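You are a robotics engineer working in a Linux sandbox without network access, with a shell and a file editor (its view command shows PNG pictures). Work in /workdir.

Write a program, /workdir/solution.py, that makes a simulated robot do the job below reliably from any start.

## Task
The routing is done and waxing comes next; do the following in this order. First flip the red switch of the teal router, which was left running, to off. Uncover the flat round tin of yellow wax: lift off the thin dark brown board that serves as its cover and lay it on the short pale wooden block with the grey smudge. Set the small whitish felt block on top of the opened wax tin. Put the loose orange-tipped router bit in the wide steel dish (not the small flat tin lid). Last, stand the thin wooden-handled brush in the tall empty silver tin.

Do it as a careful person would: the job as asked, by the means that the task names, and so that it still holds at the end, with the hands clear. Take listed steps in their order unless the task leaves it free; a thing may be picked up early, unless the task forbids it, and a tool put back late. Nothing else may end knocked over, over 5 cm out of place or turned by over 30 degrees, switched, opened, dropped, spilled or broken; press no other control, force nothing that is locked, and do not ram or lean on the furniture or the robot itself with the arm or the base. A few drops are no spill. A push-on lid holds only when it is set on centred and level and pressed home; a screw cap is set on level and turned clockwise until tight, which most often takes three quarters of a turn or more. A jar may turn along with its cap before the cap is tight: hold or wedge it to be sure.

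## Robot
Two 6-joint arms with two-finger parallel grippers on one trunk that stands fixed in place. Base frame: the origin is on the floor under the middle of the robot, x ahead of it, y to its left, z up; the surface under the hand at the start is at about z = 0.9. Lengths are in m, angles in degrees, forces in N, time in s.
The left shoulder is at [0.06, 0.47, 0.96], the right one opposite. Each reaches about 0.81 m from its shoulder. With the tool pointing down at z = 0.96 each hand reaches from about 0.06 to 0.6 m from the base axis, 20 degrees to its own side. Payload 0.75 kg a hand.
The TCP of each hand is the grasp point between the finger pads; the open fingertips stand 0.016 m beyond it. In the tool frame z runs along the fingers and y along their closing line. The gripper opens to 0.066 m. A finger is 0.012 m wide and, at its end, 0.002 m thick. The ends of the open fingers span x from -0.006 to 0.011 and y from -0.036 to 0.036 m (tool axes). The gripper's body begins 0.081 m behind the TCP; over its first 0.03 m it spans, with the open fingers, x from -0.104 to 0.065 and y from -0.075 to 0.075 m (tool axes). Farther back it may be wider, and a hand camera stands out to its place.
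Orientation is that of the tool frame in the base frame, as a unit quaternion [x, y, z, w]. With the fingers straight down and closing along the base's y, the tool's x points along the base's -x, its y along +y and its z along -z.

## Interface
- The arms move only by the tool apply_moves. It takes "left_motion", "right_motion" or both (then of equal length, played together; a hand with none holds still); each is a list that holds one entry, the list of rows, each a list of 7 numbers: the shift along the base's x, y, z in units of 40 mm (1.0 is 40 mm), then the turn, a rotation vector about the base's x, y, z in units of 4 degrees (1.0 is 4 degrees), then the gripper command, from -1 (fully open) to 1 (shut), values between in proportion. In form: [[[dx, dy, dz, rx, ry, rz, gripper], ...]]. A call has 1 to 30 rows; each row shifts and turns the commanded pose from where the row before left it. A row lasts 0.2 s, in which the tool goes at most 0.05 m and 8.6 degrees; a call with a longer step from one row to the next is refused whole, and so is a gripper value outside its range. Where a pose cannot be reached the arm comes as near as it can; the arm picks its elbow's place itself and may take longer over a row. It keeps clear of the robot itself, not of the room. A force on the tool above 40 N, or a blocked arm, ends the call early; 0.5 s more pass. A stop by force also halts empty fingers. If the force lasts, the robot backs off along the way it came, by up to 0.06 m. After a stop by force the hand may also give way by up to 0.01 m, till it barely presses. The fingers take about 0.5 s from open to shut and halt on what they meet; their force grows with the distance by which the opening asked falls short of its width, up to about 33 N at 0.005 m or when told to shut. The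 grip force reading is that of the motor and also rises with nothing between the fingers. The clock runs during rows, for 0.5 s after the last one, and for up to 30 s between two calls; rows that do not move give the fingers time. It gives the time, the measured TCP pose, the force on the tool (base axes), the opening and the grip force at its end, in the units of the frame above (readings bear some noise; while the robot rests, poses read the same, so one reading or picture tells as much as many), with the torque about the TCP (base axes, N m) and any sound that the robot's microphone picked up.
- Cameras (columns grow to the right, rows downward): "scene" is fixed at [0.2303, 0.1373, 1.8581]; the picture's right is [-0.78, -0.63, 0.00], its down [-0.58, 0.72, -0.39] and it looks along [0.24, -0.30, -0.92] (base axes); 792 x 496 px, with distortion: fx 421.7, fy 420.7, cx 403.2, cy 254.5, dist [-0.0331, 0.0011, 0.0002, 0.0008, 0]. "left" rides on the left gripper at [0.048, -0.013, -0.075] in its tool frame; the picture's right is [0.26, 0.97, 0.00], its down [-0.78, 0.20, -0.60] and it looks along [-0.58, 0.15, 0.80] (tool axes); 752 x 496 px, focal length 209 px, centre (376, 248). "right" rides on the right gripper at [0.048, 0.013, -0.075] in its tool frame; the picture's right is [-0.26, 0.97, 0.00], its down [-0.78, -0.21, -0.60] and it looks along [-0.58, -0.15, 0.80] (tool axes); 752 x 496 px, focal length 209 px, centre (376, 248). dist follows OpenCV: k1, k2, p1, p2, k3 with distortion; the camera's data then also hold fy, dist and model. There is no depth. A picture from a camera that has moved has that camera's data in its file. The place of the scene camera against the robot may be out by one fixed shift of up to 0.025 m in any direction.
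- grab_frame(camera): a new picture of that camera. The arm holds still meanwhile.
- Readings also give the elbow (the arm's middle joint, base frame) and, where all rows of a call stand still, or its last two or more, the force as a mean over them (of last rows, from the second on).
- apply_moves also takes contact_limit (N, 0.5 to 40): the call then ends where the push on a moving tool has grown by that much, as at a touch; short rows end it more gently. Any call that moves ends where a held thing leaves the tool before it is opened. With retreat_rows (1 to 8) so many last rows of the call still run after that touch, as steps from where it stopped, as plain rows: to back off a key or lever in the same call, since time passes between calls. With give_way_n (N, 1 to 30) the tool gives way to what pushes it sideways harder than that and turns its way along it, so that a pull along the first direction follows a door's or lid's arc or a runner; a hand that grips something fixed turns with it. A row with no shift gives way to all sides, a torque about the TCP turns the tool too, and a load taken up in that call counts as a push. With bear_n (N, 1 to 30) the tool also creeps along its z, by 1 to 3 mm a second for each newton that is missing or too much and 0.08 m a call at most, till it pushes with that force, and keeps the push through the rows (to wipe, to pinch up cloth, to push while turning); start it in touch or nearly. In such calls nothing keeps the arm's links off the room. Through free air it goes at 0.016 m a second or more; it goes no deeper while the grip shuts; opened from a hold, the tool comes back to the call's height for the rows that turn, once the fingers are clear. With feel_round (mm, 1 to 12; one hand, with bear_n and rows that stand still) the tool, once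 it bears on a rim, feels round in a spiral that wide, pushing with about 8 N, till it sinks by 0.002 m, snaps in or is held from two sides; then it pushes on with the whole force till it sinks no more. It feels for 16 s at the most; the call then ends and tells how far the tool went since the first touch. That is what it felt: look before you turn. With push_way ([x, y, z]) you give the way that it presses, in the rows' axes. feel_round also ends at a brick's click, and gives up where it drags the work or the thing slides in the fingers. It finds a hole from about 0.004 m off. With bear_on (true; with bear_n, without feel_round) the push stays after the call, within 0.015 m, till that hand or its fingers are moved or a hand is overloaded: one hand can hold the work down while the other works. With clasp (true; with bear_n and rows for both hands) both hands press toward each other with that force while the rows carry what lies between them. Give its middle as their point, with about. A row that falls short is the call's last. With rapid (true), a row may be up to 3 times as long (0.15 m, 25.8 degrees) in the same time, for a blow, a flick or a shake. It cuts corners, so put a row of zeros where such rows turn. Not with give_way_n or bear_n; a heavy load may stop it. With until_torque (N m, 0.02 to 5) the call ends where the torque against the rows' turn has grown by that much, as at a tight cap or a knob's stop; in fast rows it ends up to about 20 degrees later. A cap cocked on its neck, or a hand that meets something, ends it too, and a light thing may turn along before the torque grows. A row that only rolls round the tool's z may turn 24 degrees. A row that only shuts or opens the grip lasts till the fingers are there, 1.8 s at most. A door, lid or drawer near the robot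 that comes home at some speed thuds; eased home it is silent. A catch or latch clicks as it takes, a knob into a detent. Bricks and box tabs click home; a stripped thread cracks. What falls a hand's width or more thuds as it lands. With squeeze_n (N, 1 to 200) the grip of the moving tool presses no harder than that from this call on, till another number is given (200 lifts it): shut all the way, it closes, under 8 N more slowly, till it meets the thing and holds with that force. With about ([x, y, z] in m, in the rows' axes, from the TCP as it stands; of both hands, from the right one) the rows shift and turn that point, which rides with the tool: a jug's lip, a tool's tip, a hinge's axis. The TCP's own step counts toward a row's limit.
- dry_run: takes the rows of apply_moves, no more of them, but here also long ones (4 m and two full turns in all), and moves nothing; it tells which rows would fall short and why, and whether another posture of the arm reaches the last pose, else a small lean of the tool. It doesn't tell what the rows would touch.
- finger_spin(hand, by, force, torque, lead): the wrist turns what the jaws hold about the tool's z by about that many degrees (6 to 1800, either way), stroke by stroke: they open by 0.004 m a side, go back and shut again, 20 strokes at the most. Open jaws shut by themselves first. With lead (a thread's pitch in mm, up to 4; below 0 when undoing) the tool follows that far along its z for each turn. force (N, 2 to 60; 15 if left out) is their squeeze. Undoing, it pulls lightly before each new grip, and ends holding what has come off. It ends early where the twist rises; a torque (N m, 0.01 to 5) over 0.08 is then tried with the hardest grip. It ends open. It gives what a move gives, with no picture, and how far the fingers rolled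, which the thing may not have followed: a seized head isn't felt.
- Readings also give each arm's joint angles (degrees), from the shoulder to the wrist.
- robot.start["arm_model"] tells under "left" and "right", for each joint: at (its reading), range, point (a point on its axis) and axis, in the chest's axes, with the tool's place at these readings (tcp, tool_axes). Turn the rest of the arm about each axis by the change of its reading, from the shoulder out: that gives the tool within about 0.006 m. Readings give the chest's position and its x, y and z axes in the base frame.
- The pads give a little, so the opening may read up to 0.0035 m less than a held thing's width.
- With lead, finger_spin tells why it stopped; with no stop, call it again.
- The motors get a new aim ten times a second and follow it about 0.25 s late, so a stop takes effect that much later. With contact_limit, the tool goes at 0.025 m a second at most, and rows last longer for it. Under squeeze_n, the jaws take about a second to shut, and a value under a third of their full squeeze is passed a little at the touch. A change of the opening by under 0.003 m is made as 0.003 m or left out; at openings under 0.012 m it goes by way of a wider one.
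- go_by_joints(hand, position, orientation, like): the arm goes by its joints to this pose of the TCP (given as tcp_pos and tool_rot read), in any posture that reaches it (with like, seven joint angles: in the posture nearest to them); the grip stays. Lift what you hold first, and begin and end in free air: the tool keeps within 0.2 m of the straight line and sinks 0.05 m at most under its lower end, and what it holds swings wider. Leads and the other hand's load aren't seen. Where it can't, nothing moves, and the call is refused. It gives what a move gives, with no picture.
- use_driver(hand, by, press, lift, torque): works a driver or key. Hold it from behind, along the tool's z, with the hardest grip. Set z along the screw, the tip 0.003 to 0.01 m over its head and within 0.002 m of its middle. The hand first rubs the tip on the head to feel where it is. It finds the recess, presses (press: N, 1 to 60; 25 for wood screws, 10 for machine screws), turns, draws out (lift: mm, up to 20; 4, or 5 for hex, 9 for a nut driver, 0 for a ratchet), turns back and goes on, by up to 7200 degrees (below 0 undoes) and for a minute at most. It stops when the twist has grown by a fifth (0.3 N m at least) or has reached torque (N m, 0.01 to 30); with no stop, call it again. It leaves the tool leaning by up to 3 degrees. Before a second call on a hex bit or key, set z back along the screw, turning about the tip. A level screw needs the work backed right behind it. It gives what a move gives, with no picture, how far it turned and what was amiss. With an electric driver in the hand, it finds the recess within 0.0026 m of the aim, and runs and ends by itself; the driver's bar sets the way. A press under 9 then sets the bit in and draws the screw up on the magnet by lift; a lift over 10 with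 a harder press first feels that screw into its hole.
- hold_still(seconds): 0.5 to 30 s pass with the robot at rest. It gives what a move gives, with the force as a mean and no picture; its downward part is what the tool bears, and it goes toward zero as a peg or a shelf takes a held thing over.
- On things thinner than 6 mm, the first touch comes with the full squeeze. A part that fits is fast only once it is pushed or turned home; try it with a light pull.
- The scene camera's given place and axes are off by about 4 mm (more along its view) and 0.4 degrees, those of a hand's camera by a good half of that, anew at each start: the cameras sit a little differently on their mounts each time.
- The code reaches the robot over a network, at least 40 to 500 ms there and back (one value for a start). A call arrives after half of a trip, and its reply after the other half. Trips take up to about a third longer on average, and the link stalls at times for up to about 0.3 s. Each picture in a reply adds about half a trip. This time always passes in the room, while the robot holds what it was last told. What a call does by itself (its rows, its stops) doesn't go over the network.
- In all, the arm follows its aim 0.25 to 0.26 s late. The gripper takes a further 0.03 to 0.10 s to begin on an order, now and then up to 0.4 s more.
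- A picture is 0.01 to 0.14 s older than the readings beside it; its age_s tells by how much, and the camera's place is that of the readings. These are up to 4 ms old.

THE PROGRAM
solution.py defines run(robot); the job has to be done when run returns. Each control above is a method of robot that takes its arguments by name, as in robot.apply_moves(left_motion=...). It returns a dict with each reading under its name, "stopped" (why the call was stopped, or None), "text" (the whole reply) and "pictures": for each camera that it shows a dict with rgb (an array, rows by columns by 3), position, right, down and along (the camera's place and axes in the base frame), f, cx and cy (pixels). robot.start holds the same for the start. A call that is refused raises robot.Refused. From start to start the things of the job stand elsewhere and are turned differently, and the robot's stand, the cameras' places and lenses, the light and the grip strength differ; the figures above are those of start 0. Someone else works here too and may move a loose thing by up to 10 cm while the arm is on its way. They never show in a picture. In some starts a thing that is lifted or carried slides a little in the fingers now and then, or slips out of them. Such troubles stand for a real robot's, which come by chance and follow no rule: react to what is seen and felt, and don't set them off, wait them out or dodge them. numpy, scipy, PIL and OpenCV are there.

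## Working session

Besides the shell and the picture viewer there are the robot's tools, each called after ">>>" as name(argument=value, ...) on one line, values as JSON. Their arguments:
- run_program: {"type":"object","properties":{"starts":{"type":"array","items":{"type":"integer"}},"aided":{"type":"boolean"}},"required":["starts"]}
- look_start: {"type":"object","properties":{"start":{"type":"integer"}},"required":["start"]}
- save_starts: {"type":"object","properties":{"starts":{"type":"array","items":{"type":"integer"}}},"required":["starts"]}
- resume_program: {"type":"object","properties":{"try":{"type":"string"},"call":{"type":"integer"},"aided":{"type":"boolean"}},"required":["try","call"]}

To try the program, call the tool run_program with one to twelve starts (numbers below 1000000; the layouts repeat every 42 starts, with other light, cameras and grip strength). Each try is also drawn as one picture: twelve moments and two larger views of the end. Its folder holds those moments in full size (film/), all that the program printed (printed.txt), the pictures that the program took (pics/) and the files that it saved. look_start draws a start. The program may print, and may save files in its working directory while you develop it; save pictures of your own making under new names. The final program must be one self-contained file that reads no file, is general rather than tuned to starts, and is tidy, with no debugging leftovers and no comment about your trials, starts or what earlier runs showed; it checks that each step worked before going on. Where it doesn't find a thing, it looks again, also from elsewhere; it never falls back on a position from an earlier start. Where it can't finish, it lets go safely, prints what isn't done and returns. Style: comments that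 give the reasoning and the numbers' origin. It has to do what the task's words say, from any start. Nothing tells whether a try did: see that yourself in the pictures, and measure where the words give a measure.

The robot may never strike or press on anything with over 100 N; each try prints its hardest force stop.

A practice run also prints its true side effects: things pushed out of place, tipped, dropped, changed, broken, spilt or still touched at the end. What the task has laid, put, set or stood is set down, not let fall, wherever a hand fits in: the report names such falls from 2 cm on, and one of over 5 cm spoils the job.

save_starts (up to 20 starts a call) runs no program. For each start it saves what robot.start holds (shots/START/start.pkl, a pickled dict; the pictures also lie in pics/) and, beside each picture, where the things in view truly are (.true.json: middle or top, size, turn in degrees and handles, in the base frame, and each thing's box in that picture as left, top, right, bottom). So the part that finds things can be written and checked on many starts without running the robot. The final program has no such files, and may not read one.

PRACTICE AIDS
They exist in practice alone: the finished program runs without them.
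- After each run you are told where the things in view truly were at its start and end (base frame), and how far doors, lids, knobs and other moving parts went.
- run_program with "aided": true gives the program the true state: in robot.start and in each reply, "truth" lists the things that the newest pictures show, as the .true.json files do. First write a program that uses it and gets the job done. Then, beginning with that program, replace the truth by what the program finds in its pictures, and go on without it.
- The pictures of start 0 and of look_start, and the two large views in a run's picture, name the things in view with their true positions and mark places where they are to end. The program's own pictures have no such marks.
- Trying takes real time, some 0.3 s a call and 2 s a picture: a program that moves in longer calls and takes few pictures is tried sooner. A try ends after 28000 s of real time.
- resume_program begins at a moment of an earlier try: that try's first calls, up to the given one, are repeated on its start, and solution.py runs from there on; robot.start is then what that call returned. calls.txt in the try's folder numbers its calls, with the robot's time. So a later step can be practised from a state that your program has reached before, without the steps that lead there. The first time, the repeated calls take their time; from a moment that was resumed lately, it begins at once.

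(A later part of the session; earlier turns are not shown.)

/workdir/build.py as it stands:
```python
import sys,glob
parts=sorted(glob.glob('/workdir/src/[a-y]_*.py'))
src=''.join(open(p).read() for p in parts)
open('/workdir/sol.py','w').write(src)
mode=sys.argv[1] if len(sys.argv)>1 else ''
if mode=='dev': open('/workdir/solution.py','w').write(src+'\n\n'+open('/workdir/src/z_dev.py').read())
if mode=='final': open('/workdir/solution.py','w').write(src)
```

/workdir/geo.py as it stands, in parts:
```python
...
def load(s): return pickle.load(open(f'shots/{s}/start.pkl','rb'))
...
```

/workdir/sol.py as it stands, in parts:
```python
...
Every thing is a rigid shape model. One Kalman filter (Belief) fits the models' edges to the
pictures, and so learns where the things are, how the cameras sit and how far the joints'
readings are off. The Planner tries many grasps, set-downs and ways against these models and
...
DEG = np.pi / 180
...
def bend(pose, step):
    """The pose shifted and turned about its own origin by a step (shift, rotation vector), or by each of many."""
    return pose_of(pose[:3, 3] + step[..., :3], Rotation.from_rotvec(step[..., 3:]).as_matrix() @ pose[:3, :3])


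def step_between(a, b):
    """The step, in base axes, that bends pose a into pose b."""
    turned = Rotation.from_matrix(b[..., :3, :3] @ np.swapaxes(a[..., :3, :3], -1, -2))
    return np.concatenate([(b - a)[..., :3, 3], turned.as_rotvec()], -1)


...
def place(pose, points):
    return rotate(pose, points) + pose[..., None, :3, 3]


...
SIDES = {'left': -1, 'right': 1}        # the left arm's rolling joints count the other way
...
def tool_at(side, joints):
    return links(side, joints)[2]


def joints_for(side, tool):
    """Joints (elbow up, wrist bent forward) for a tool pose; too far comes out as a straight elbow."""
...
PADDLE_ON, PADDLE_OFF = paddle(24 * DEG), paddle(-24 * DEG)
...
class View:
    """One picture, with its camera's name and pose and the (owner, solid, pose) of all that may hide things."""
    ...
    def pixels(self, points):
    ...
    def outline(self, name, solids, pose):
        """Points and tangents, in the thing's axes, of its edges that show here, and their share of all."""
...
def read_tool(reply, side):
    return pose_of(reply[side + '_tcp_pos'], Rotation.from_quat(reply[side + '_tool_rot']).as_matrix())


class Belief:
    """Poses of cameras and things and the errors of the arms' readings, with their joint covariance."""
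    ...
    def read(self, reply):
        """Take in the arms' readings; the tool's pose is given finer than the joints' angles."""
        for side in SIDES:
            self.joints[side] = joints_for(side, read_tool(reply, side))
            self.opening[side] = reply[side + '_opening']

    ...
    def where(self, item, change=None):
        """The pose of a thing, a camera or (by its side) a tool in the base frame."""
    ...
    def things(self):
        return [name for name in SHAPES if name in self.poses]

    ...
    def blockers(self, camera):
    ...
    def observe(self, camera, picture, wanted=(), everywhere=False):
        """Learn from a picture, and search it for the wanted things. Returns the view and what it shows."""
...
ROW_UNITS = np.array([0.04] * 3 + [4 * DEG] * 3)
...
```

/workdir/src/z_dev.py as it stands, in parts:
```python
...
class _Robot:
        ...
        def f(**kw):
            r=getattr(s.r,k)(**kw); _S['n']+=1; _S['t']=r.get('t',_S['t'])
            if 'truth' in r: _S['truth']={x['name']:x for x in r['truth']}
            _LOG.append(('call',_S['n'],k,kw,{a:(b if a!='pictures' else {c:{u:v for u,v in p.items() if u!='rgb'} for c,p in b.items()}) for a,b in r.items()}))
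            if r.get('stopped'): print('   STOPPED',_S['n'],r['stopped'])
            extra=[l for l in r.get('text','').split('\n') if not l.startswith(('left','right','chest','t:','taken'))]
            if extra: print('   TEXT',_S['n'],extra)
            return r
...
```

```bash
cd /workdir; head -62 runs/007_start5/printed.txt | cut -c1-230
```

```text
  0   route left gap 40 0.0s
  1   route right gap 40 0.0s
  3 t6 look scene 11.7s  router 0.67/1.0 mv99 e board 0.89/1.0 mv99 e[17  4  0] wax tin 0.70/0.6 mv99 e[17  6  0] block 0.80/1.0 mv99 e[18  5  0] dish 0.67/1.0 mv99 e[20 -6  0] tall tin 0.75/1.0 mv99 e[20  1  0] bit 0.55/1.0 mv99 
  3   route left gap 40 0.1s
  5 t22 look left 3.3s  board 0.85/0.6 mv17 e[1 4 0] wax tin 0.86/0.3 mv16 e[2 2 0] block 0.82/1.0 mv17 e[2 3 0] 
  5   route left gap 40 0.1s
  6   route right gap 40 0.2s
  8 t34 look right 3.6s  bit 0.71/1.0 mv10 e[-1  2  0] brush 0.70/0.6 mv11 e[3 9 0] felt 0.75/0.6 mv18 e[ 7 13  0] 
  8   route right gap 40 0.1s
 10 t42 look scene 4.0s  router 0.66/1.0 mv0 e wax tin 0.69/0.6 mv4 e[ 2  9 -1] block 0.80/1.0 mv2 e[3 8 0] felt 0.65/1.0 mv15 e[-6  5  0] 
 10 flip  left cost 0.2 az -0 tilt 65 q [ 69  46  41 -62  72 -13] at  0.0s
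 10   route left gap 40 0.2s
 12 t53 look left 0.3s  router 0.61/0.9 mv3 e[3 2 0] 
 12 flip  left cost 0.7 az 1 tilt 65 q [ 69  49  35 -62  75 -15] at  0.1s
 13   shut 0.0
 15   reach x2 miss 1.0 [ 0.5  0.2 -0.4] F [-10.1, 30.4, -6.9]
 16 t59 look left 0.2s  router 0.57/0.7 mv1 e[2 2 0] 
 19   reach x3 miss 10.6 [ 1.  -0.  -9.6] F [-7.5, 20.7, -2.4]
   TEXT 21 ['heard: click']
 23   reach x4 miss 2.2 [-1.  -0.3  1.6] F [-2.4, -10.8, 10.7]
 24   reach x1 miss 16.5 [  2.1  -1.8 -15. ] F [0.1, 1.5, -7.8]
 25   reach x1 miss 5.2 [-1.5 -0.1 -4.2] F [3.7, -6.2, -5.7]
 27 t76 look left 0.3s  router 0.50/0.9 mv1 e[2 1 0] 
 27   route left gap 40 0.2s
 29 t83 look scene 4.1s  router 0.70/1.0 mv2 e dish 0.66/1.0 mv1 e[ 5 -7  0] 
 29 pick board left cost 0.0 az 90 tilt 8 q [ 46  31  67  -6  88 -43] at [ 5  0 11] 0.2s
 29   route left gap 23 0.1s
 31 t93 look left 3.9s  board 0.92/1.0 mv3 e[-1  4  1] 
 31 pick board left cost 0.2 az 90 tilt 8 q [ 46  31  68  -5  87 -43] at [ 5  0 11] 0.2s
 33   reach x2 miss 3.5 [-0.7 -2.   2.3] F [3.0, -2.7, -6.9]
 34 t100 look left 0.8s  board 0.93/1.0 mv0 e[-1  4  2] 
 35   reach x1 miss 1.8 [-0.2  1.6  0.1] F [13.0, -14.9, 9.9]
 36   shut 48.9
 37   reach x1 miss 3.6 [ 0.1 -2.1  2.3] F [-13.5, 15.4, -7.6]
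 38   reach x1 miss 2.1 [1.4 1.2 0.2] F [-16.5, 15.3, -8.7]
 39 t109 look left 0.4s  board 0.80/0.9 mv1 e[0 3 2] 
 39 leave  left cost 0.0 az -85 tilt 8 q [ 28  37  58   7  80 124] at [ 3  0 11] 0.0s
 39   route left gap 34 0.1s
 42 t117 look left 0.9s  board 0.79/0.9 mv2 e[0 4 1] block? 0.00/0.0 mv0 e[-1  5  1] 
 43 t117 look scene 0.9s  board 0.88/0.2 mv5 e[1 4 0] block 0.37/0.2 mv2 e[0 4 1] 
 43 leave  left cost 0.4 az -100 tilt 11 q [ 27  39  56  11  82 123] at [ 3 -1 12] 0.0s
 45   reach x2 miss 1.2 [ 0.8 -0.4 -0. ] F [-6.6, 2.9, 0.6]
 47   reach x2 miss 4.1 [ 1.  -3.3  1.4] F [5.0, -2.4, -6.0]
 49   reach x2 miss 4.6 [1.  1.9 3.6] F [-23.9, 11.4, -5.1]
 51   reach x1 miss 4.4 [ 0.3 -0.6 -4. ] F [-22.4, 10.3, -9.3]
 52 t134 look left 1.5s  board 0.91/1.0 mv0 e[1 4 2] 
 52   route left gap 40 0.1s
 54 t141 look scene 4.8s  router 0.70/1.0 mv1 e dish 0.68/1.0 mv1 e[ 5 -7  0] 
 54 pick felt left cost 0.8 az 3 tilt 16 q [  62   44   50  -15   79 -112] at [-7  0 11] 0.2s
 54   route left gap 40 0.2s
 57 t156 look left 4.1s  bit?! 0.29/0.6 mv0 e[ 5 -4  0] felt 0.83/1.0 mv2 e[ 2  2 -1] 
 57 pick felt left cost 0.9 az 3 tilt 16 q [  62   44   52  -15   78 -113] at [-7  0 11] 0.2s
 59   reach x2 miss 5.1 [ 1.7 -1.2  4.3] F [-0.9, 2.4, -8.5]
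 60 t163 look left 0.4s  felt 0.80/1.0 mv1 e[ 1  2 -1] 
 63   reach x3 miss 1.4 [ 0.9 -0.8 -0. ] F [-13.3, 25.2, -3.9]
 64   shut 43.9
 65   reach x1 miss 9.5 [-0.1  1.3 -8.6] F [-0.3, 1.9, -9.5]
 66   reach x1 miss 3.4 [-0.4 -1.1  2.8] F [-11.7, 21.7, -8.7]
 67 t174 look left 0.5s  felt 0.80/0.9 mv2 e[1 1 0] 
 67 leave  left cost 0.0 az -15 tilt 17 q [  47   16   92  -10   58 -143] at [-5  0 10] 0.0s
 67   route left gap 35 0.2s
 69 t177 look left 0.5s  wax tin? 0.35/0.1 mv0 e[ 1  6 -2] felt 0.72/0.9 mv2 e[1 2 1] 
```

View /workdir/runs/007_start5/film.png

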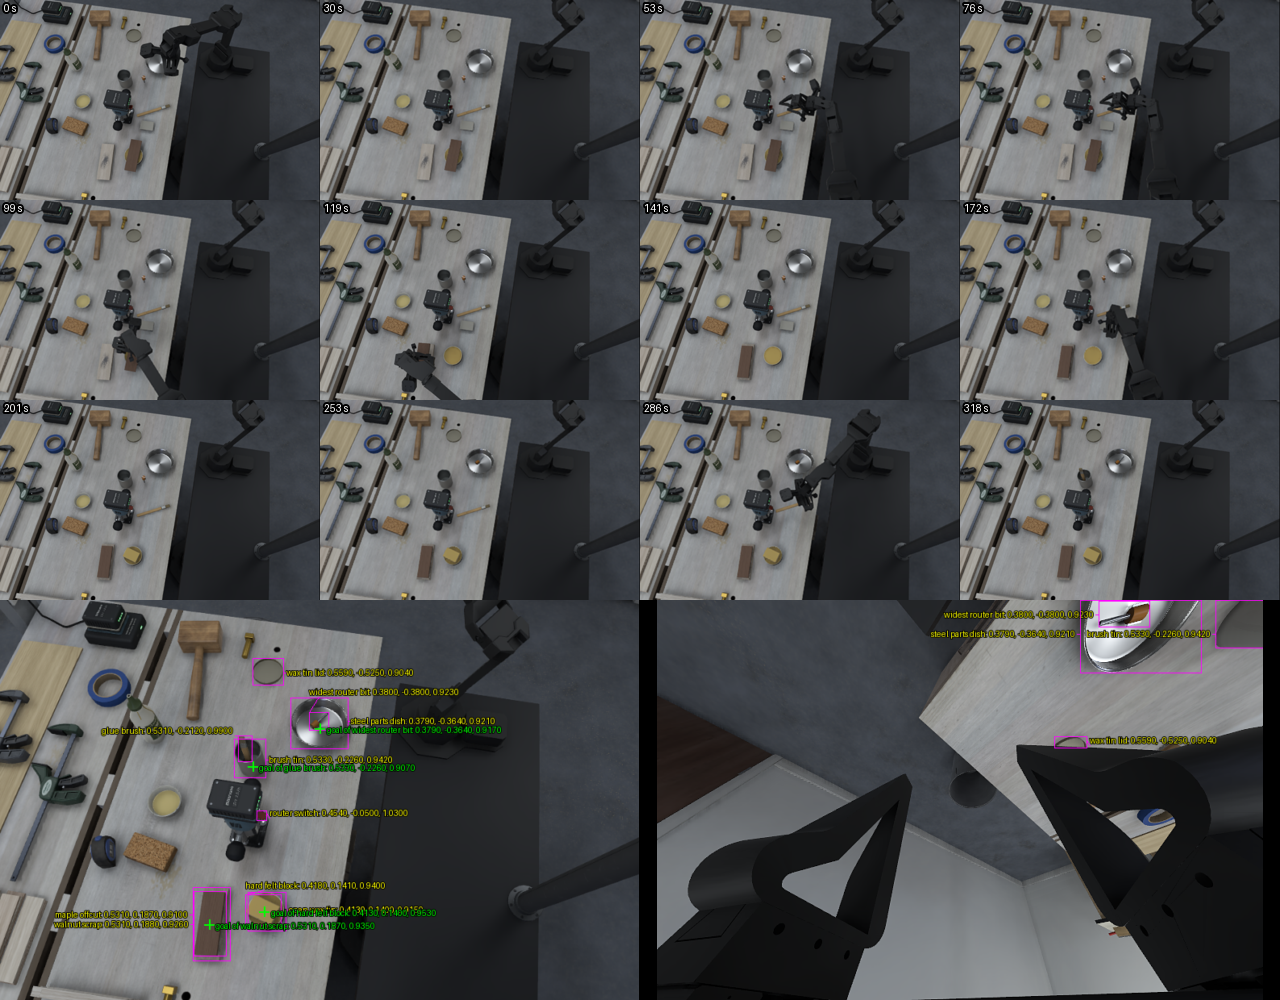

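```bash
cd /workdir; cat > jl.py <<'E'
import sys,pickle,glob
from sol import *
np.set_printoptions(precision=2,suppress=True,linewidth=220)
def moves(run):
    log=pickle.load(open(run+'/log.pkl','rb')); st=log[0][4]
    cmd={s:read_tool(st,s) for s in SIDES}; meas={s:joints_for(s,cmd[s]) for s in SIDES}; out=[]
    for e in log[1:]:
        if e[0]!='call' or e[2]!='apply_moves': continue
        _,n,k,kw,r=e
        for s in SIDES:
            m=joints_for(s,read_tool(r,s))
            if s+'_motion' in kw:
                c=[joints_for(s,cmd[s])]
                for row in kw[s+'_motion'][0]:
                    cmd[s]=bend(cmd[s],np.array(row[:6])*ROW_UNITS); c.append(joints_for(s,cmd[s]))
                out.append(dict(n=n,side=s,c=np.array(c)/DEG,m0=meas[s]/DEG,m=m/DEG,r=r))
            meas[s]=m
        if r['stopped']: break
    return out
if __name__=='__main__':
    for o in moves(sys.argv[1]):
        if int(sys.argv[2])<=o['n']<=int(sys.argv[3]):
            dc=o['c'][-1]-o['c'][0]; dm=o['m']-o['m0']; ld=o['c'][-1]-o['m']
            print('%3d %s %2d'%(o['n'],o['side'][0],len(o['c'])-1),' | '.join('%6.2f %6.2f %5.2f'%(dc[j],dm[j],ld[j]) for j in range(5)),np.round(o['m'][1:3]))
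E
python3 jl.py runs/007_start5 11 70
```

```text
 11 l 27 110.17 110.54 -0.11 |  59.45  58.08  0.67 | -34.69 -32.51 -1.95 | -63.58 -62.93 -0.66 | -35.10 -35.44  0.43 [39. 47.]
 13 l  2   0.00  -0.03 -0.08 |   0.00   0.14  0.53 |   0.00  -0.20 -1.76 |   0.00  -0.04 -0.62 |   0.00  -0.13  0.56 [40. 47.]
 14 l  9  -3.76  -3.67 -0.17 |   6.26   5.53  1.26 |  -9.05  -7.37 -3.43 |   0.74   0.33 -0.22 |  -0.68  -1.15  1.03 [45. 40.]
 15 l  4  -0.08  -0.12 -0.13 |   0.89   1.00  1.15 |  -1.98  -2.09 -3.32 |   0.12   0.07 -0.17 |   1.15   0.70  1.48 [46. 38.]
 17 l  6  -1.98  -1.88 -0.23 |   2.22   2.51  0.86 |  -2.26  -2.62 -2.97 |   0.52   0.27  0.08 |  -2.38  -1.62  0.71 [49. 35.]
 18 l  3  -0.16  -0.17 -0.22 |  -1.41  -0.16 -0.40 |  -0.16  -0.73 -2.40 |   0.20   0.45 -0.17 |  -0.11  -0.12  0.73 [49. 34.]
 19 l  3   0.07  -0.05 -0.10 |   1.39   0.74  0.25 |   1.81   1.07 -1.66 |  -0.55  -0.40 -0.33 |   0.02   0.05  0.70 [49. 35.]
 20 l  6   0.37   0.28 -0.02 |  -3.04  -1.71 -1.08 |   5.57   5.10 -1.19 |  -1.22  -1.55 -0.00 |  -2.47  -2.15  0.39 [48. 40.]
 21 l  4  -0.59  -0.13 -0.47 |   2.03   0.01  0.93 |   0.40   0.96 -1.74 |   0.63  -0.02  0.65 |  -0.29  -0.74  0.84 [48. 41.]
 22 l  3  -0.09  -0.07 -0.49 |   0.37   0.23  1.07 |  -1.85  -1.04 -2.55 |   0.36   0.92  0.10 |   1.03   0.67  1.19 [48. 40.]
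 23 l  3  -0.02   0.12 -0.64 |   0.10   0.05  1.12 |   1.67   0.44 -1.32 |  -0.86  -0.86  0.10 |  -0.79  -0.11  0.51 [48. 41.]
 24 l  5   2.09   1.38  0.08 |  -3.33  -0.10 -2.11 |  -4.24  -3.59 -1.97 |   1.47   1.82 -0.25 |   4.17   3.63  1.05 [48. 37.]
 25 l  6   4.79   4.90 -0.03 |  -5.23  -5.04 -2.30 |   4.49   3.56 -1.05 |  -1.82  -1.27 -0.80 |   4.44   4.81  0.68 [43. 41.]
 26 l  2   0.00   0.00 -0.03 |   0.00  -0.66 -1.64 |   0.00   0.79 -1.84 |   0.00  -0.33 -0.47 |   0.00  -0.02  0.70 [42. 41.]
 28 l 27 -110.13 -110.36  0.20 | -58.46 -58.93 -1.17 |  36.16  33.68  0.64 |  63.25  62.80 -0.03 |  32.86  33.50  0.06 [-17.  75.]
 30 l 21  81.12  81.06  0.25 |  51.78  49.83  0.79 | -26.53 -24.14 -1.75 |  -5.38  -4.78 -0.63 | -12.60 -12.79  0.25 [33. 51.]
 32 l  5  -0.53  -0.20 -0.09 |  -4.09  -1.43 -1.87 |  12.44  11.52 -0.82 |  -0.02  -0.22 -0.43 |  -9.46  -9.46  0.25 [31. 63.]
 33 l  3   0.57   0.24  0.24 |  -0.83  -0.90 -1.80 |  -1.72  -0.89 -1.65 |   0.25   0.33 -0.50 |   0.69   0.29  0.65 [31. 62.]
 35 l  7  -0.93  -0.56 -0.13 |   1.14  -0.36 -0.30 |   7.52   6.69 -0.82 |  -0.43  -0.27 -0.66 |  -6.53  -6.22  0.35 [30. 68.]
 36 l  2   0.00   0.03 -0.16 |   0.00  -0.03 -0.28 |   0.00   0.03 -0.85 |   0.00  -0.11 -0.56 |   0.00   0.01  0.34 [30. 68.]
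 37 l  4   0.60   0.29  0.15 |   0.55  -0.10  0.37 |  -3.59  -2.57 -1.88 |   0.21   0.01 -0.35 |   2.96   2.20  1.10 [30. 66.]
 38 l  5  -0.69  -0.48 -0.05 |  -0.17  -0.05  0.25 |  -8.82  -9.06 -1.64 |  -0.10   0.15 -0.60 |   9.49   9.72  0.87 [30. 57.]
 40 l 16  -9.18  -8.71 -0.53 |   4.56   4.19  0.63 |  -6.68  -6.39 -1.92 |   6.69   5.48  0.61 |  -2.98  -2.59  0.47 [34. 50.]
 41 l 15  -8.75  -8.84 -0.44 |   3.35   4.23 -0.25 |  -4.64  -6.08 -0.48 |   6.62   6.60  0.63 |  -3.82  -2.71 -0.64 [38. 44.]
 44 l  6  -1.38  -1.33 -0.49 |   0.22   0.18 -0.21 |  -0.22  -0.23 -0.47 |   3.78   3.49  0.92 |   1.07   1.00 -0.56 [39. 44.]
 45 l  3  -0.05  -0.04 -0.50 |   0.18   0.27 -0.31 |  -0.25  -0.43 -0.29 |   0.36   0.34  0.94 |  -0.99  -0.53 -1.01 [39. 44.]
 46 l 10  -0.00  -0.13 -0.36 |  -1.00  -0.17 -1.15 |  11.61  11.38 -0.05 |   0.08   0.19  0.83 |  -9.55  -9.82 -0.75 [39. 55.]
 47 l  4   0.63   0.40 -0.14 |  -1.66   0.03 -2.83 |  -1.84  -1.84 -0.05 |  -0.46  -0.19  0.56 |   0.26   0.65 -1.15 [39. 53.]
 48 l  5  -0.77  -0.18 -0.72 |  -0.31  -1.17 -1.97 |   4.66   4.46  0.15 |   0.36  -0.08  1.00 |  -3.19  -3.53 -0.80 [38. 58.]
 49 l  3  -0.08  -0.35 -0.45 |   2.49   0.35  0.17 |  -2.04  -0.72 -1.17 |   0.20   0.27  0.92 |   1.00   0.37 -0.17 [38. 57.]
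 50 l  2   0.00   0.00 -0.45 |   0.00   0.00  0.17 |   0.00   0.02 -1.19 |   0.00   0.00  0.92 |   0.00  -0.02 -0.15 [38. 57.]
 51 l  6  -1.41  -1.36 -0.51 |  -0.93  -0.36 -0.40 | -11.48 -11.74 -0.93 |  -0.06  -0.02  0.88 |  12.45  12.50 -0.20 [38. 45.]
 53 l 18 -60.53 -61.31  0.27 | -55.29 -54.71 -0.98 |  33.19  31.85  0.41 | -10.82  -9.80 -0.14 |  21.34  20.93  0.21 [-17.  77.]
 55 l 19  55.69  55.83  0.13 |  25.02  23.69  0.35 | -14.45 -13.35 -0.69 |  -9.05  -8.55 -0.65 | -11.41 -10.76 -0.44 [ 7. 64.]
 56 l 19  43.69  43.98 -0.17 |  35.72  36.59 -0.52 | -22.55 -23.45  0.21 |  -6.74  -6.95 -0.44 | -14.07 -13.12 -1.40 [43. 40.]
 58 l  5  -0.88  -0.94 -0.10 |  -2.98  -0.99 -2.51 |  10.13  10.30  0.04 |   0.03   0.29 -0.70 |  -8.41  -8.93 -0.88 [42. 51.]
 59 l  3   0.09  -0.01 -0.00 |  -0.24  -0.09 -2.66 |  -2.54  -2.42 -0.08 |  -0.54  -0.45 -0.78 |   0.87   0.89 -0.91 [42. 48.]
 61 l  7  -0.76  -0.66 -0.11 |   2.75   0.26 -0.17 |   5.55   5.14  0.33 |   0.23   0.13 -0.68 |  -5.65  -5.73 -0.83 [42. 53.]
 62 l  3  -0.04  -0.05 -0.09 |   0.99   0.61  0.21 |  -2.38  -0.85 -1.19 |  -0.36  -0.07 -0.96 |   1.31   0.68 -0.20 [43. 52.]
 63 l  3   0.09  -0.02  0.02 |   0.41   0.83 -0.21 |  -0.39  -1.16 -0.42 |  -0.09  -0.09 -0.96 |   0.11   0.54 -0.62 [44. 51.]
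 64 l  2   0.00   0.03 -0.01 |   0.00  -0.04 -0.17 |   0.00   0.09 -0.51 |   0.00  -0.05 -0.92 |   0.00  -0.22 -0.40 [44. 51.]
 65 l  4   0.04   0.02  0.01 |  -2.37   0.09 -2.63 |  -1.10  -0.88 -0.73 |   0.46  -0.05 -0.40 |   1.79   1.75 -0.35 [44. 50.]
 66 l  6  -0.06  -0.01 -0.04 |   1.48  -0.26 -0.89 | -10.77 -11.25 -0.25 |   0.51   0.68 -0.57 |   9.71   9.89 -0.53 [44. 39.]
 68 l  9 -15.86 -15.51 -0.38 | -31.67 -30.23 -2.33 |  44.97  44.37  0.35 |   6.04   5.54 -0.08 | -21.23 -20.45 -1.31 [13. 84.]
```

```bash
cd /workdir; python3 build.py; cat sol.py > solution.py; cat >> solution.py <<'E'

import pickle
def run(robot):
    side='left'; out=[]
    for q0 in ([30,-5,95,0,80,0],[35,35,45,-40,70,-30]):
        q=np.array(q0,float)*DEG; T=tool_at(side,q)
        r=robot.go_by_joints(hand=side,position=T[:3,3].tolist(),orientation=Rotation.from_matrix(T[:3,:3]).as_quat().tolist())
        def mv(tag,dq,n):
            nonlocal q
            way=np.linspace(q,q+np.array(dq)*DEG,n+1); q=way[-1]; a=tool_at(side,way); st=step_between(a[:-1],a[1:])
            r=robot.apply_moves(left_motion=[np.c_[st/ROW_UNITS,-np.ones(n)].tolist()])
            out.append((tag,n,r['t'],q/DEG,joints_for(side,read_tool(r,side))/DEG))
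        e=np.eye(6)
        for name,v in (('J2',e[1]),('J3',e[2]),('J2-J3',e[1]-e[2]),('J145',(e[0]+e[3]+e[4])*.4)):
            mv(name+' ramp',3*v,5)
            for i in range(2): mv(name+' hold',0*v,1)
            for i in range(9): mv(name+' step',-.45*v,1)
            mv(name+' hold',0*v,1)
            for i in range(9): mv(name+' step',.45*v,1)
            mv(name+' jump',-2*v,1); mv(name+' hold',0*v,1); mv(name+' jump',2*v,1); mv(name+' hold',0*v,1)
            mv(name+' ramp',-3*v,5); mv(name+' hold',0*v,1)
    pickle.dump(out,open('fr.pkl','wb'))
E
```

```text
(no output)
```

>>> run_program(starts=[5], aided=true)

```text
start 5: the program ran to its end; ended at 227 s after 226 calls; force stops 0; side effects: none; picture: runs/008_start5/film.png
truly, at the start (base frame, m): router switch middle [0.454, -0.05, 1.04], turned to 24.0 degrees (shut -24.0, open 24.0); walnut scrap middle [0.41, 0.14, 0.936], turned -90.0 degrees; maple offcut middle [0.531, 0.187, 0.91], turned -84.0 degrees; hard felt block middle [0.379, -0.012, 0.91], turned 2.0 degrees; open wax tin middle [0.41, 0.14, 0.915], turned -90.0 degrees; widest router bit middle [0.44, -0.245, 0.93], turned 171.0 degrees; steel parts dish middle [0.379, -0.364, 0.921], turned 95.0 degrees; glue brush middle [0.363, -0.096, 0.904], turned -152.0 degrees; brush tin middle [0.533, -0.226, 0.942], turned -55.0 degrees; glue-specked bar clamp trigger middle [0.329, 0.542, 0.917], turned to -0.0 degrees (shut 0.0, open 20.0); blue-banded battery middle [0.5, -0.05, 1.099], turned -90.0 degrees; glue-specked bar clamp release lever middle [0.338, 0.579, 0.917], turned to -0.0 degrees (shut 0.0, open 10.0); glue-specked bar clamp middle [0.316, 0.586, 0.917], turned -95.0 degrees; plunge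 router middle [0.5, -0.05, 1.005], turned -90.0 degrees; steel rule middle [0.41, 0.607, 0.921], turned -148.0 degrees; glue-specked bar clamp bar middle [0.45, 0.596, 0.917], slid to 0.1159 (shut 0.0, open 0.198)
truly, at the end (base frame, m): router switch middle [0.454, -0.05, 1.04], turned to 23.9 degrees (shut -24.0, open 24.0); walnut scrap middle [0.41, 0.14, 0.936], turned -90.0 degrees; maple offcut middle [0.531, 0.187, 0.91], turned -84.0 degrees; hard felt block middle [0.379, -0.012, 0.91], turned 2.0 degrees; open wax tin middle [0.41, 0.14, 0.915], turned -90.0 degrees; widest router bit middle [0.44, -0.245, 0.93], turned 171.0 degrees; steel parts dish middle [0.379, -0.364, 0.921], turned 95.0 degrees; glue brush middle [0.363, -0.096, 0.904], turned -152.0 degrees; brush tin middle [0.533, -0.226, 0.942], turned -55.0 degrees; brass bench dog middle [0.585, 0.372, 0.911], turned -90.0 degrees; sanding block middle [0.72, 0.05, 0.915], turned -10.0 degrees; pale case end middle [0.75, 0.39, 0.929], turned -87.0 degrees; blue-banded battery middle [0.5, -0.05, 1.099], turned -90.0 degrees; tape measure middle [0.825, 0.07, 0.933], turned -70.0 degrees; plunge router middle [0.5, -0.05, 1.005], turned -90.0 degrees; router bit middle [0.5, -0.05, 0.936], turned to 778545.3 degrees (shut 0.0, open 360.0)
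truly, parts that move: router switch turns from -24 (shut) to 24 (open) degrees: 24 at the start, 23.9 to 24 on the way, 23.9 at the end; glue-specked bar clamp trigger turns from 0 (shut) to 20 (open) degrees: -0 at the start, -0 to -0 on the way, -0 at the end; glue-specked bar clamp release lever turns from 0 (shut) to 10 (open) degrees: -0 at the start, -0 to -0 on the way, -0 at the end; glue-specked bar clamp bar slides from 0 (shut) to 198 (open) mm: 115.9 at the start, 115.9 to 115.9 on the way, 115.9 at the end; router bit turns from 0 (shut) to 360 (open) degrees: 28942.7 at the start, 28942.7 to 778545 on the way, 778545 at the end
```

```bash
cd /workdir; python3 - <<'E'
import pickle,numpy as np
out=pickle.load(open('runs/008_start5/fr.pkl','rb'))
for b in range(0,len(out),28):
    blk=out[b:b+28]; name=blk[0][0].split()[0]; js={'J2':[1,2],'J3':[2,1],'J2-J3':[1,2],'J145':[0,3,4]}[name]
    print(name,'posture',np.round(blk[0][3]),' '.join(o[0].split()[1][0] for o in blk))
    for j in js: print('  J%d lead'%(j+1),' '.join('%5.2f'%(o[3][j]-o[4][j]) for o in blk))
E
```

```text
J2 posture [30. -2. 95.  0. 80.  0.] r h h s s s s s s s s s h s s s s s s s s s j h j h r h
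  J2 lead  0.11  0.03  0.03 -0.42 -0.92 -1.34 -1.70 -1.91 -2.00 -1.85 -2.25 -2.02 -2.02 -1.49 -1.05 -0.56 -0.14 -0.12 -0.01 -0.09 -0.10 -0.10 -2.02 -1.89  0.05  0.07 -2.12 -2.12
  J3 lead -0.27 -0.31 -0.38 -0.41 -0.37 -0.41 -0.50 -0.47 -0.45 -0.45 -0.36 -0.38 -0.31 -0.39 -0.36 -0.41 -0.38 -0.34 -0.34 -0.42 -0.33 -0.32 -0.34 -0.35 -0.30 -0.40 -0.29 -0.23
J3 posture [30. -5. 98.  0. 80.  0.] r h h s s s s s s s s s h s s s s s s s s s j h j h r h
  J3 lead  0.36  0.36  0.30 -0.25 -0.29 -0.72 -0.44 -0.58 -0.76 -0.69 -0.65 -0.70 -0.58 -0.09 -0.03  0.29  0.13 -0.20  0.12 -0.12  0.08  0.14 -0.87 -0.68  0.22  0.12 -0.91 -0.78
  J2 lead -1.77 -1.79 -1.75 -1.67 -1.76 -1.71 -1.63 -1.59 -1.58 -1.55 -1.62 -1.60 -1.62 -1.61 -1.56 -1.50 -1.45 -1.48 -1.51 -1.44 -1.50 -1.45 -1.39 -1.38 -1.34 -1.33 -1.23 -1.27
J2-J3 posture [30. -2. 92.  0. 80.  0.] r h h s s s s s s s s s h s s s s s s s s s j h j h r h
  J2 lead -0.01  0.01 -0.01 -0.47 -0.91 -1.44 -1.91 -2.12 -2.10 -1.99 -2.10 -2.01 -2.05 -1.52 -1.08 -0.62 -0.22 -0.19 -0.08 -0.19 -0.21 -0.17 -2.21 -2.15 -0.14 -0.25 -2.12 -2.08
  J3 lead -0.78 -0.78 -0.71 -0.23  0.21  0.36  0.25  0.26  0.33  0.13  0.03  0.08  0.14 -0.42 -0.80 -0.82 -0.73 -0.66 -0.75 -0.70 -0.66 -0.61  0.38  0.24 -0.68 -0.49  0.41  0.33
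J145 posture [31. -5. 95.  1. 81.  0.] r h h s s s s s s s s s h s s s s s s s s s j h j h r h
  J1 lead  0.07  0.01  0.03 -0.10 -0.27 -0.04  0.06 -0.13  0.09 -0.14  0.01 -0.03  0.02  0.21  0.13  0.13  0.06  0.22  0.14 -0.01  0.11 -0.13 -0.16 -0.12  0.21  0.12 -0.18 -0.19
  J4 lead  0.15  0.15  0.12 -0.10 -0.02 -0.28 -0.25  0.11 -0.27  0.12 -0.09 -0.29 -0.26 -0.11  0.09  0.26  0.20 -0.03  0.17  0.26  0.17  0.36 -0.06 -0.16  0.15  0.16 -0.14 -0.08
  J5 lead  0.32  0.35  0.22 -0.07 -0.21 -0.19 -0.34 -0.26 -0.14 -0.13 -0.33 -0.04  0.08  0.17  0.32  0.33  0.04  0.03  0.20  0.34 -0.04 -0.02 -0.49  0.07 -0.21 -0.25 -0.58 -0.37
J2 posture [ 35.  38.  45. -40.  70. -30.] r h h s s s s s s s s s h s s s s s s s s s j h j h r h
  J2 lead -0.34 -0.36 -0.39 -0.83 -1.24 -1.74 -2.19 -2.59 -2.95 -3.14 -3.24 -2.61 -2.52 -2.11 -1.69 -1.25 -0.82 -0.37 -0.22  0.08 -0.47 -0.35 -2.49 -2.50 -0.44 -0.44 -3.00 -3.01
  J3 lead -0.54 -0.51 -0.48 -0.20 -0.31 -0.16 -0.14 -0.38 -0.09 -0.09 -0.17 -0.80 -0.94 -1.05 -0.91 -0.60 -0.54 -0.67 -1.01 -1.08 -0.65 -0.72 -0.50 -0.43 -0.54 -0.59 -0.46 -0.36
J3 posture [ 35.  35.  48. -40.  70. -30.] r h h s s s s s s s s s h s s s s s s s s s j h j h r h
  J3 lead -0.66 -0.58 -0.50 -0.39  0.05 -0.27 -0.84 -0.54 -0.83 -0.79 -0.75 -0.83 -0.82 -0.55 -0.20 -0.68 -0.43 -0.72 -0.82 -0.60 -1.17 -0.89 -1.03 -1.07  0.08 -0.14 -1.25 -0.84
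  J2 lead -2.56 -2.55 -2.57 -2.55 -2.36 -2.35 -2.28 -2.34 -2.30 -2.18 -2.31 -2.20 -2.18 -2.24 -2.19 -2.17 -2.20 -2.22 -2.12 -2.15 -2.13 -2.02 -2.04 -1.99 -2.04 -1.96 -1.84 -1.85
J2-J3 posture [ 35.  38.  42. -40.  70. -30.] r h h s s s s s s s s s h s s s s s s s s s j h j h r h
  J2 lead -0.34 -0.41 -0.34 -0.85 -1.37 -1.81 -2.19 -2.62 -2.95 -3.17 -2.98 -2.81 -2.78 -2.32 -1.91 -1.41 -0.89 -0.40 -0.37 -0.39 -0.31 -0.39 -2.44 -2.53 -0.42 -0.27 -2.64 -2.59
  J3 lead -0.73 -0.59 -0.74 -0.14  0.41  0.33 -0.05  0.29  0.13  0.61  0.22 -0.25 -0.27 -0.72 -0.81 -0.84 -0.35 -0.58 -0.66 -0.61 -0.70 -0.46  0.38  0.47 -1.03 -1.03 -0.42 -0.52
J145 posture [ 36.  35.  45. -39.  71. -30.] r h h s s s s s s s s s h s s s s s s s s s j h j h r h
  J1 lead  0.11  0.09  0.09 -0.08 -0.20 -0.12 -0.22 -0.08 -0.11 -0.07 -0.11 -0.27 -0.25 -0.09  0.09  0.17  0.17  0.10  0.07  0.13  0.04  0.14  0.10  0.10  0.24  0.23 -0.20 -0.23
  J4 lead  0.06  0.09  0.12 -0.23 -0.31 -0.49 -0.29 -0.33 -0.44 -0.49 -0.44 -0.17 -0.18  0.20 -0.35  0.02 -0.13 -0.03  0.16  0.05  0.44 -0.27 -0.68 -0.47 -0.23 -0.42 -0.42 -0.32
  J5 lead  0.39  0.25  0.41  0.22 -0.05 -0.36 -0.37  0.22  0.16 -0.13 -0.32 -0.35 -0.36 -0.13  0.09  0.25  0.30 -0.08 -0.11  0.07  0.17  0.23 -0.48 -0.58  0.35  0.06 -0.83 -0.94
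```

```bash
cd /workdir; cat > rv2.py <<'E'
"""rv2.py run n1,n2,.. [redo] [crop name] : draw belief after those looks"""
import sys,pickle,glob,json,time
from sol import *
from PIL import Image
np.set_printoptions(precision=2,suppress=True,linewidth=220)
TN={'router':'plunge router','board':'walnut scrap','wax tin':'open wax tin','block':'maple offcut','dish':'steel parts dish','tall tin':'brush tin','bit':'widest router bit','brush':'glue brush','felt':'hard felt block'}
def rundir(r): return r if '/' in r else glob.glob('runs/%03d_start%s'%(int(r.split('.')[0]),r.split('.')[1]))[0]
class Run:
    def __init__(s,r):
        s.dir=rundir(r); s.log=pickle.load(open(s.dir+'/log.pkl','rb'))
        s.calls={e[1]:e for e in s.log if e[0]=='call'}; s.obs={e[1]:e for e in s.log if e[0]=='obs'}
    def pic(s,n):
        (c,p),=s.calls[n][4]['pictures'].items(); p=dict(p); p['rgb']=np.array(Image.open(f'{s.dir}/pics/{n:03d}_{c}.png').convert('RGB')); return p
    def truth(s,n): return {x['name']:x for x in s.calls[n][4].get('truth',[])}
    def belief(s,n,after=True):
        B=Belief(s.calls[0][4]); d=copy.deepcopy(s.obs[n][7 if after else 3]); off=d.pop('off'); B.__dict__.update(d)
        if off: B.shapes['router'][-1]=PADDLE_OFF
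        return B
    def view(s,n,redo=False):
        _,_,cam,_,wanted,ev,seen,_=s.obs[n]; p=s.pic(n); B=s.belief(n,not redo)
        if redo: v,seen=B.observe(cam,p,wanted,ev)
        else: c=cam if cam=='scene' else cam+' camera'; v=View(p,c,B.where(c),B.blockers(c))
        return B,v,p,seen
def draw(B,view,pic,seen=(),sc=1,gain=1):
    im=cv2.resize(np.ascontiguousarray(np.clip(255*(pic['rgb'][:,:,::-1]/255.)**(1/gain),0,255).astype(np.uint8)),None,fx=sc,fy=sc,interpolation=cv2.INTER_CUBIC)
    for n in B.things():
        P,T,sh=view.outline(n,B.shapes[n],B.where(n))
        col=(0,0,255) if n in B.missing else (0,255,0) if n in seen else (0,255,255)
        for q in view.pixels(place(B.where(n),P))*sc: cv2.circle(im,(int(q[0]),int(q[1])),1 if sc>1 else 0,col,-1)
    return im
if __name__=='__main__':
    ims=[]; redo='redo' in sys.argv; crop=sys.argv[sys.argv.index('crop')+1] if 'crop' in sys.argv else None
    for a in sys.argv[1].split('+'):
        r,ns=a.split(':'); R=Run(r)
        for n in map(int,ns.split(',')):
            B,v,p,seen=R.view(n,redo); sc=2 if crop else 1; im=draw(B,v,p,seen,sc,1.3)
            if crop:
                pt=place(B.where('router'),np.array([[-.045,0,.135]])) if crop=='switch' else B.where(crop)[None,:3,3]
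                c=np.clip(v.pixels(pt)[0]*sc,200,v.size*sc-200).astype(int); im=im[c[1]-200:c[1]+200,c[0]-200:c[0]+200].copy()
            else: im=cv2.resize(im,(640,int(640*im.shape[0]/im.shape[1])),interpolation=cv2.INTER_AREA); im=cv2.copyMakeBorder(im,0,423-im.shape[0],0,0,0)
            cv2.putText(im,f'{r}:{n}',(4,16),0,.55,(255,255,255),1); ims.append(im)
    nc=min(len(ims),3 if crop else 2)
    while len(ims)%nc: ims.append(ims[0]*0)
    cv2.imwrite('v/a.png',np.vstack([np.hstack(ims[i:i+nc]) for i in range(0,len(ims),nc)]))
E
sed -n 62,86p runs/007_start5/printed.txt | cut -c1-200; python3 rv2.py 7.1:12,17,27+7.4:13,25+7.5:27 crop switch
```

```text
 69 t177 look left 0.5s  wax tin? 0.35/0.1 mv0 e[ 1  6 -2] felt 0.72/0.9 mv2 e[1 2 1] 
 70 t177 look scene 0.3s  wax tin? 0.00/0.0 mv1 e[ 1  5 -2] felt? 0.18/0.1 mv1 e[0 3 1] 
 70 leave  left cost 0.1 az -15 tilt 17 q [  47   16   92  -10   58 -144] at [-5  0 10] 0.0s
 71   reach x1 miss 2.8 [-2.1 -0.2  1.1] F [-0.4, 0.1, 4.1]
 73   reach x2 miss 5.0 [-3.2 -0.2 -2.6] F [-9.8, 12.1, -3.8]
 75   reach x2 miss 4.9 [ 3.4 -1.2  2.2] F [1.6, 4.1, 5.1]
 77   reach x1 miss 8.2 [-5.7 -2.5 -4.1] F [0.7, 1.0, -8.9]
 78 t191 look left 0.7s  felt?! 0.00/1.0 mv0 e[0 3 0] 
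 78   route left gap 40 0.1s
 81 t201 look scene 4.9s  router 0.70/1.0 mv2 e felt?! 0.00/1.0 mv0 e[0 3 0] 
 81 pick bit right cost 1.2 az -42 tilt 48 q [ 50  20  97 -50  75 112] at [ 5  0 26] 1.2s
 81   route right gap 31 0.1s
 83 t212 look right 2.1s  tall tin? 0.49/0.6 mv1 e[4 0 1] bit 0.41/1.0 mv3 e[ 3 -5  0] felt?! 0.00/0.0 mv0 e[0 3 0] 
 83 pick bit right cost 1.8 az -44 tilt 56 q [ 53  22  98 -57  79 119] at [ 6  0 25] 0.3s
 85   reach x1 miss 1.8 [ 1.6 -0.   0.5] F [0.9, 2.4, 5.7]
 86 t218 look right 0.1s  bit 0.33/1.0 mv4 e[ 4 -7  0] 
 88   reach x2 miss 0.7 [ 0.3  0.  -0.4] F [10.4, 12.8, -4.7]
 89   shut 14.3
 90   reach x1 miss 1.4 [1.2 0.4 0. ] F [0.4, 0.2, -10.4]
 91   reach x1 miss 2.6 [-1.6  1.5  0.9] F [1.2, -0.3, -9.4]
 92 t226 look right 0.4s  bit? 0.10/0.7 mv2 e[ 5 -8  1] 
 92 leave  right cost 0.8 az -133 tilt 24 q [ 24  17  97  -9  88 -21] at [ 7  0 25] 0.0s
 92   route right gap 40 0.1s
 94 t232 look right 0.6s  dish 0.77/0.6 mv3 e[ 2 -4  0] bit 0.42/0.6 mv16 e[  3  -3 -18] 
 94 leave  right cost 1.1 az -121 tilt 18 q [ 25  11 103 -10  82 -19] at [15 -3 19] 0.0sTraceback (most recent call last):
  File "/workdir/rv2.py", line 36, in <module>
    B,v,p,seen=R.view(n,redo); sc=2 if crop else 1; im=draw(B,v,p,seen,sc,1.3)
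               ~~~~~~^^^^^^^^
  File "/workdir/rv2.py", line 20, in view
    _,_,cam,_,wanted,ev,seen,_=s.obs[n]; p=s.pic(n); B=s.belief(n,not redo)
                                           ~~~~~^^^
  File "/workdir/rv2.py", line 13, in pic
    (c,p),=s.calls[n][4]['pictures'].items(); p=dict(p); p['rgb']=np.array(Image.open(f'{s.dir}/pics/{n:03d}_{c}.png').convert('RGB')); return p
                                                                           ~~~~~~~~~~^^^^^^^^^^^^^^^^^^^^^^^^^^^^^^^^^
    fp = builtins.open(filename, "rb")
FileNotFoundError: [Errno 2] No such file or directory: 'runs/007_start1/pics/012_right.png'
```

View /workdir/v/a.png

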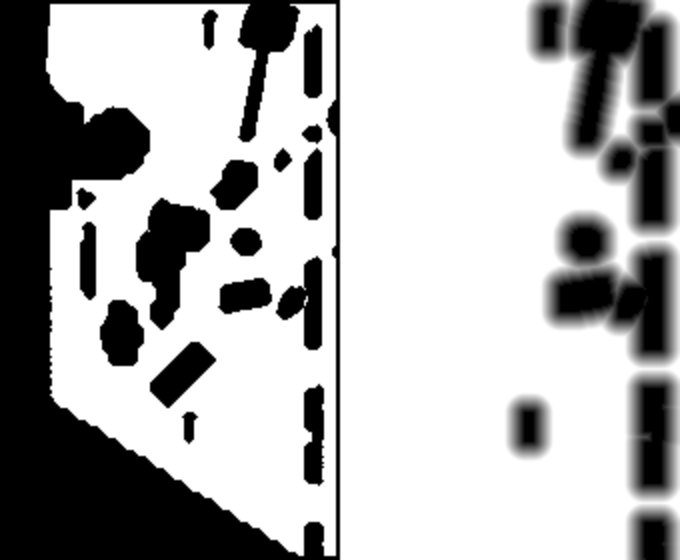

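```bash
cd /workdir; ls runs/007_start1/pics runs/007_start4/pics runs/007_start5/pics | tr '\n' ' ' | cut -c1-1500; cat runs/007_start1/calls.txt | tr '\n' ';'
```

```text
runs/007_start1/pics: 000_left.json 000_left.png 000_right.json 000_right.png 000_scene.json 000_scene.png 004_scene.json 004_scene.png 007_left.json 007_left.png 011_right.json 011_right.png 014_scene.json 014_scene.png 017_right.json 017_right.png 023_right.json 023_right.png 036_right.json 036_right.png  runs/007_start4/pics: 000_left.json 000_left.png 000_right.json 000_right.png 000_scene.json 000_scene.png 004_scene.json 004_scene.png 007_left.json 007_left.png 011_right.json 011_right.png 014_scene.json 014_scene.png 019_left.json 019_left.png 025_left.json 025_left.png 033_left.json 033_left.png  runs/007_start5/pics: 000_left.json 000_left.png 000_right.json 000_right.png 000_scene.json 000_scene.png 004_scene.json 004_scene.png 007_left.json 007_left.png 011_right.json 011_right.png 014_scene.json 014_scene.png 017_left.json 017_left.png 022_left.json 022_left.png 036_left.json 036_left.png 039_scene.json 039_scene.png 042_left.json 042_left.png 046_left.json 046_left.png 052_left.json 052_left.png 056_left.json 056_left.png 057_scene.json 057_scene.png 068_left.json 068_left.png 071_scene.json 071_scene.png 075_left.json 075_left.png 079_left.json 079_left.png 087_left.json 087_left.png 089_left.json 089_left.png 090_scene.json 090_scene.png 099_left.json 099_left.png 103_scene.json 103_scene.png 105_right.json 105_right.png 109_right.json 109_right.png 116_right.json 116_right.png 118_right.json 118_right.png 120_right.json 120_right.png 129_right.json 129_right.p
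1 4.2 s apply_moves;2 8.5 s apply_moves;3 8.9 s grab_frame;4 25.1 s apply_moves;5 25.4 s grab_frame;6 33.4 s apply_moves;7 37.7 s apply_moves;8 38.1 s grab_frame;9 46.3 s apply_moves;10 46.7 s grab_frame;11 57.1 s apply_moves;12 57.6 s grab_frame;13 59.8 s apply_moves;14 62.5 s apply_moves;15 64.0 s apply_moves;16 65.5 s apply_moves;17 65.8 s grab_frame;18 68.4 s apply_moves;19 69.8 s apply_moves;20 72.0 s apply_moves;21 73.5 s apply_moves;22 75.0 s apply_moves;23 76.5 s apply_moves;24 78.4 s apply_moves;25 80.5 s apply_moves;26 82.2 s apply_moves;27 82.7 s grab_frame;
```

```bash
cd /workdir; python3 - <<'E'
s=open('rv2.py').read()
s=s.replace("    def pic(s,n):\n","        s.files=dict(zip([n for n,e in s.calls.items() if e[2]=='grab_frame'],[f for f in sorted(glob.glob(s.dir+'/pics/*.png'),key=lambda f:int(f.split('/')[-1].split('_')[0])) if '/000_' not in f]))\n    def pic(s,n):\n").replace("f'{s.dir}/pics/{n:03d}_{c}.png'","s.files[n]")
open('rv2.py','w').write(s)
E
python3 rv2.py 7.1:12,17,27+7.4:13,25+7.5:27 crop switch; cp v/a.png v/b.png; python3 rv2.py 7.5:83,86,92,94,96,104 crop bit
```

```text
(no output)
```

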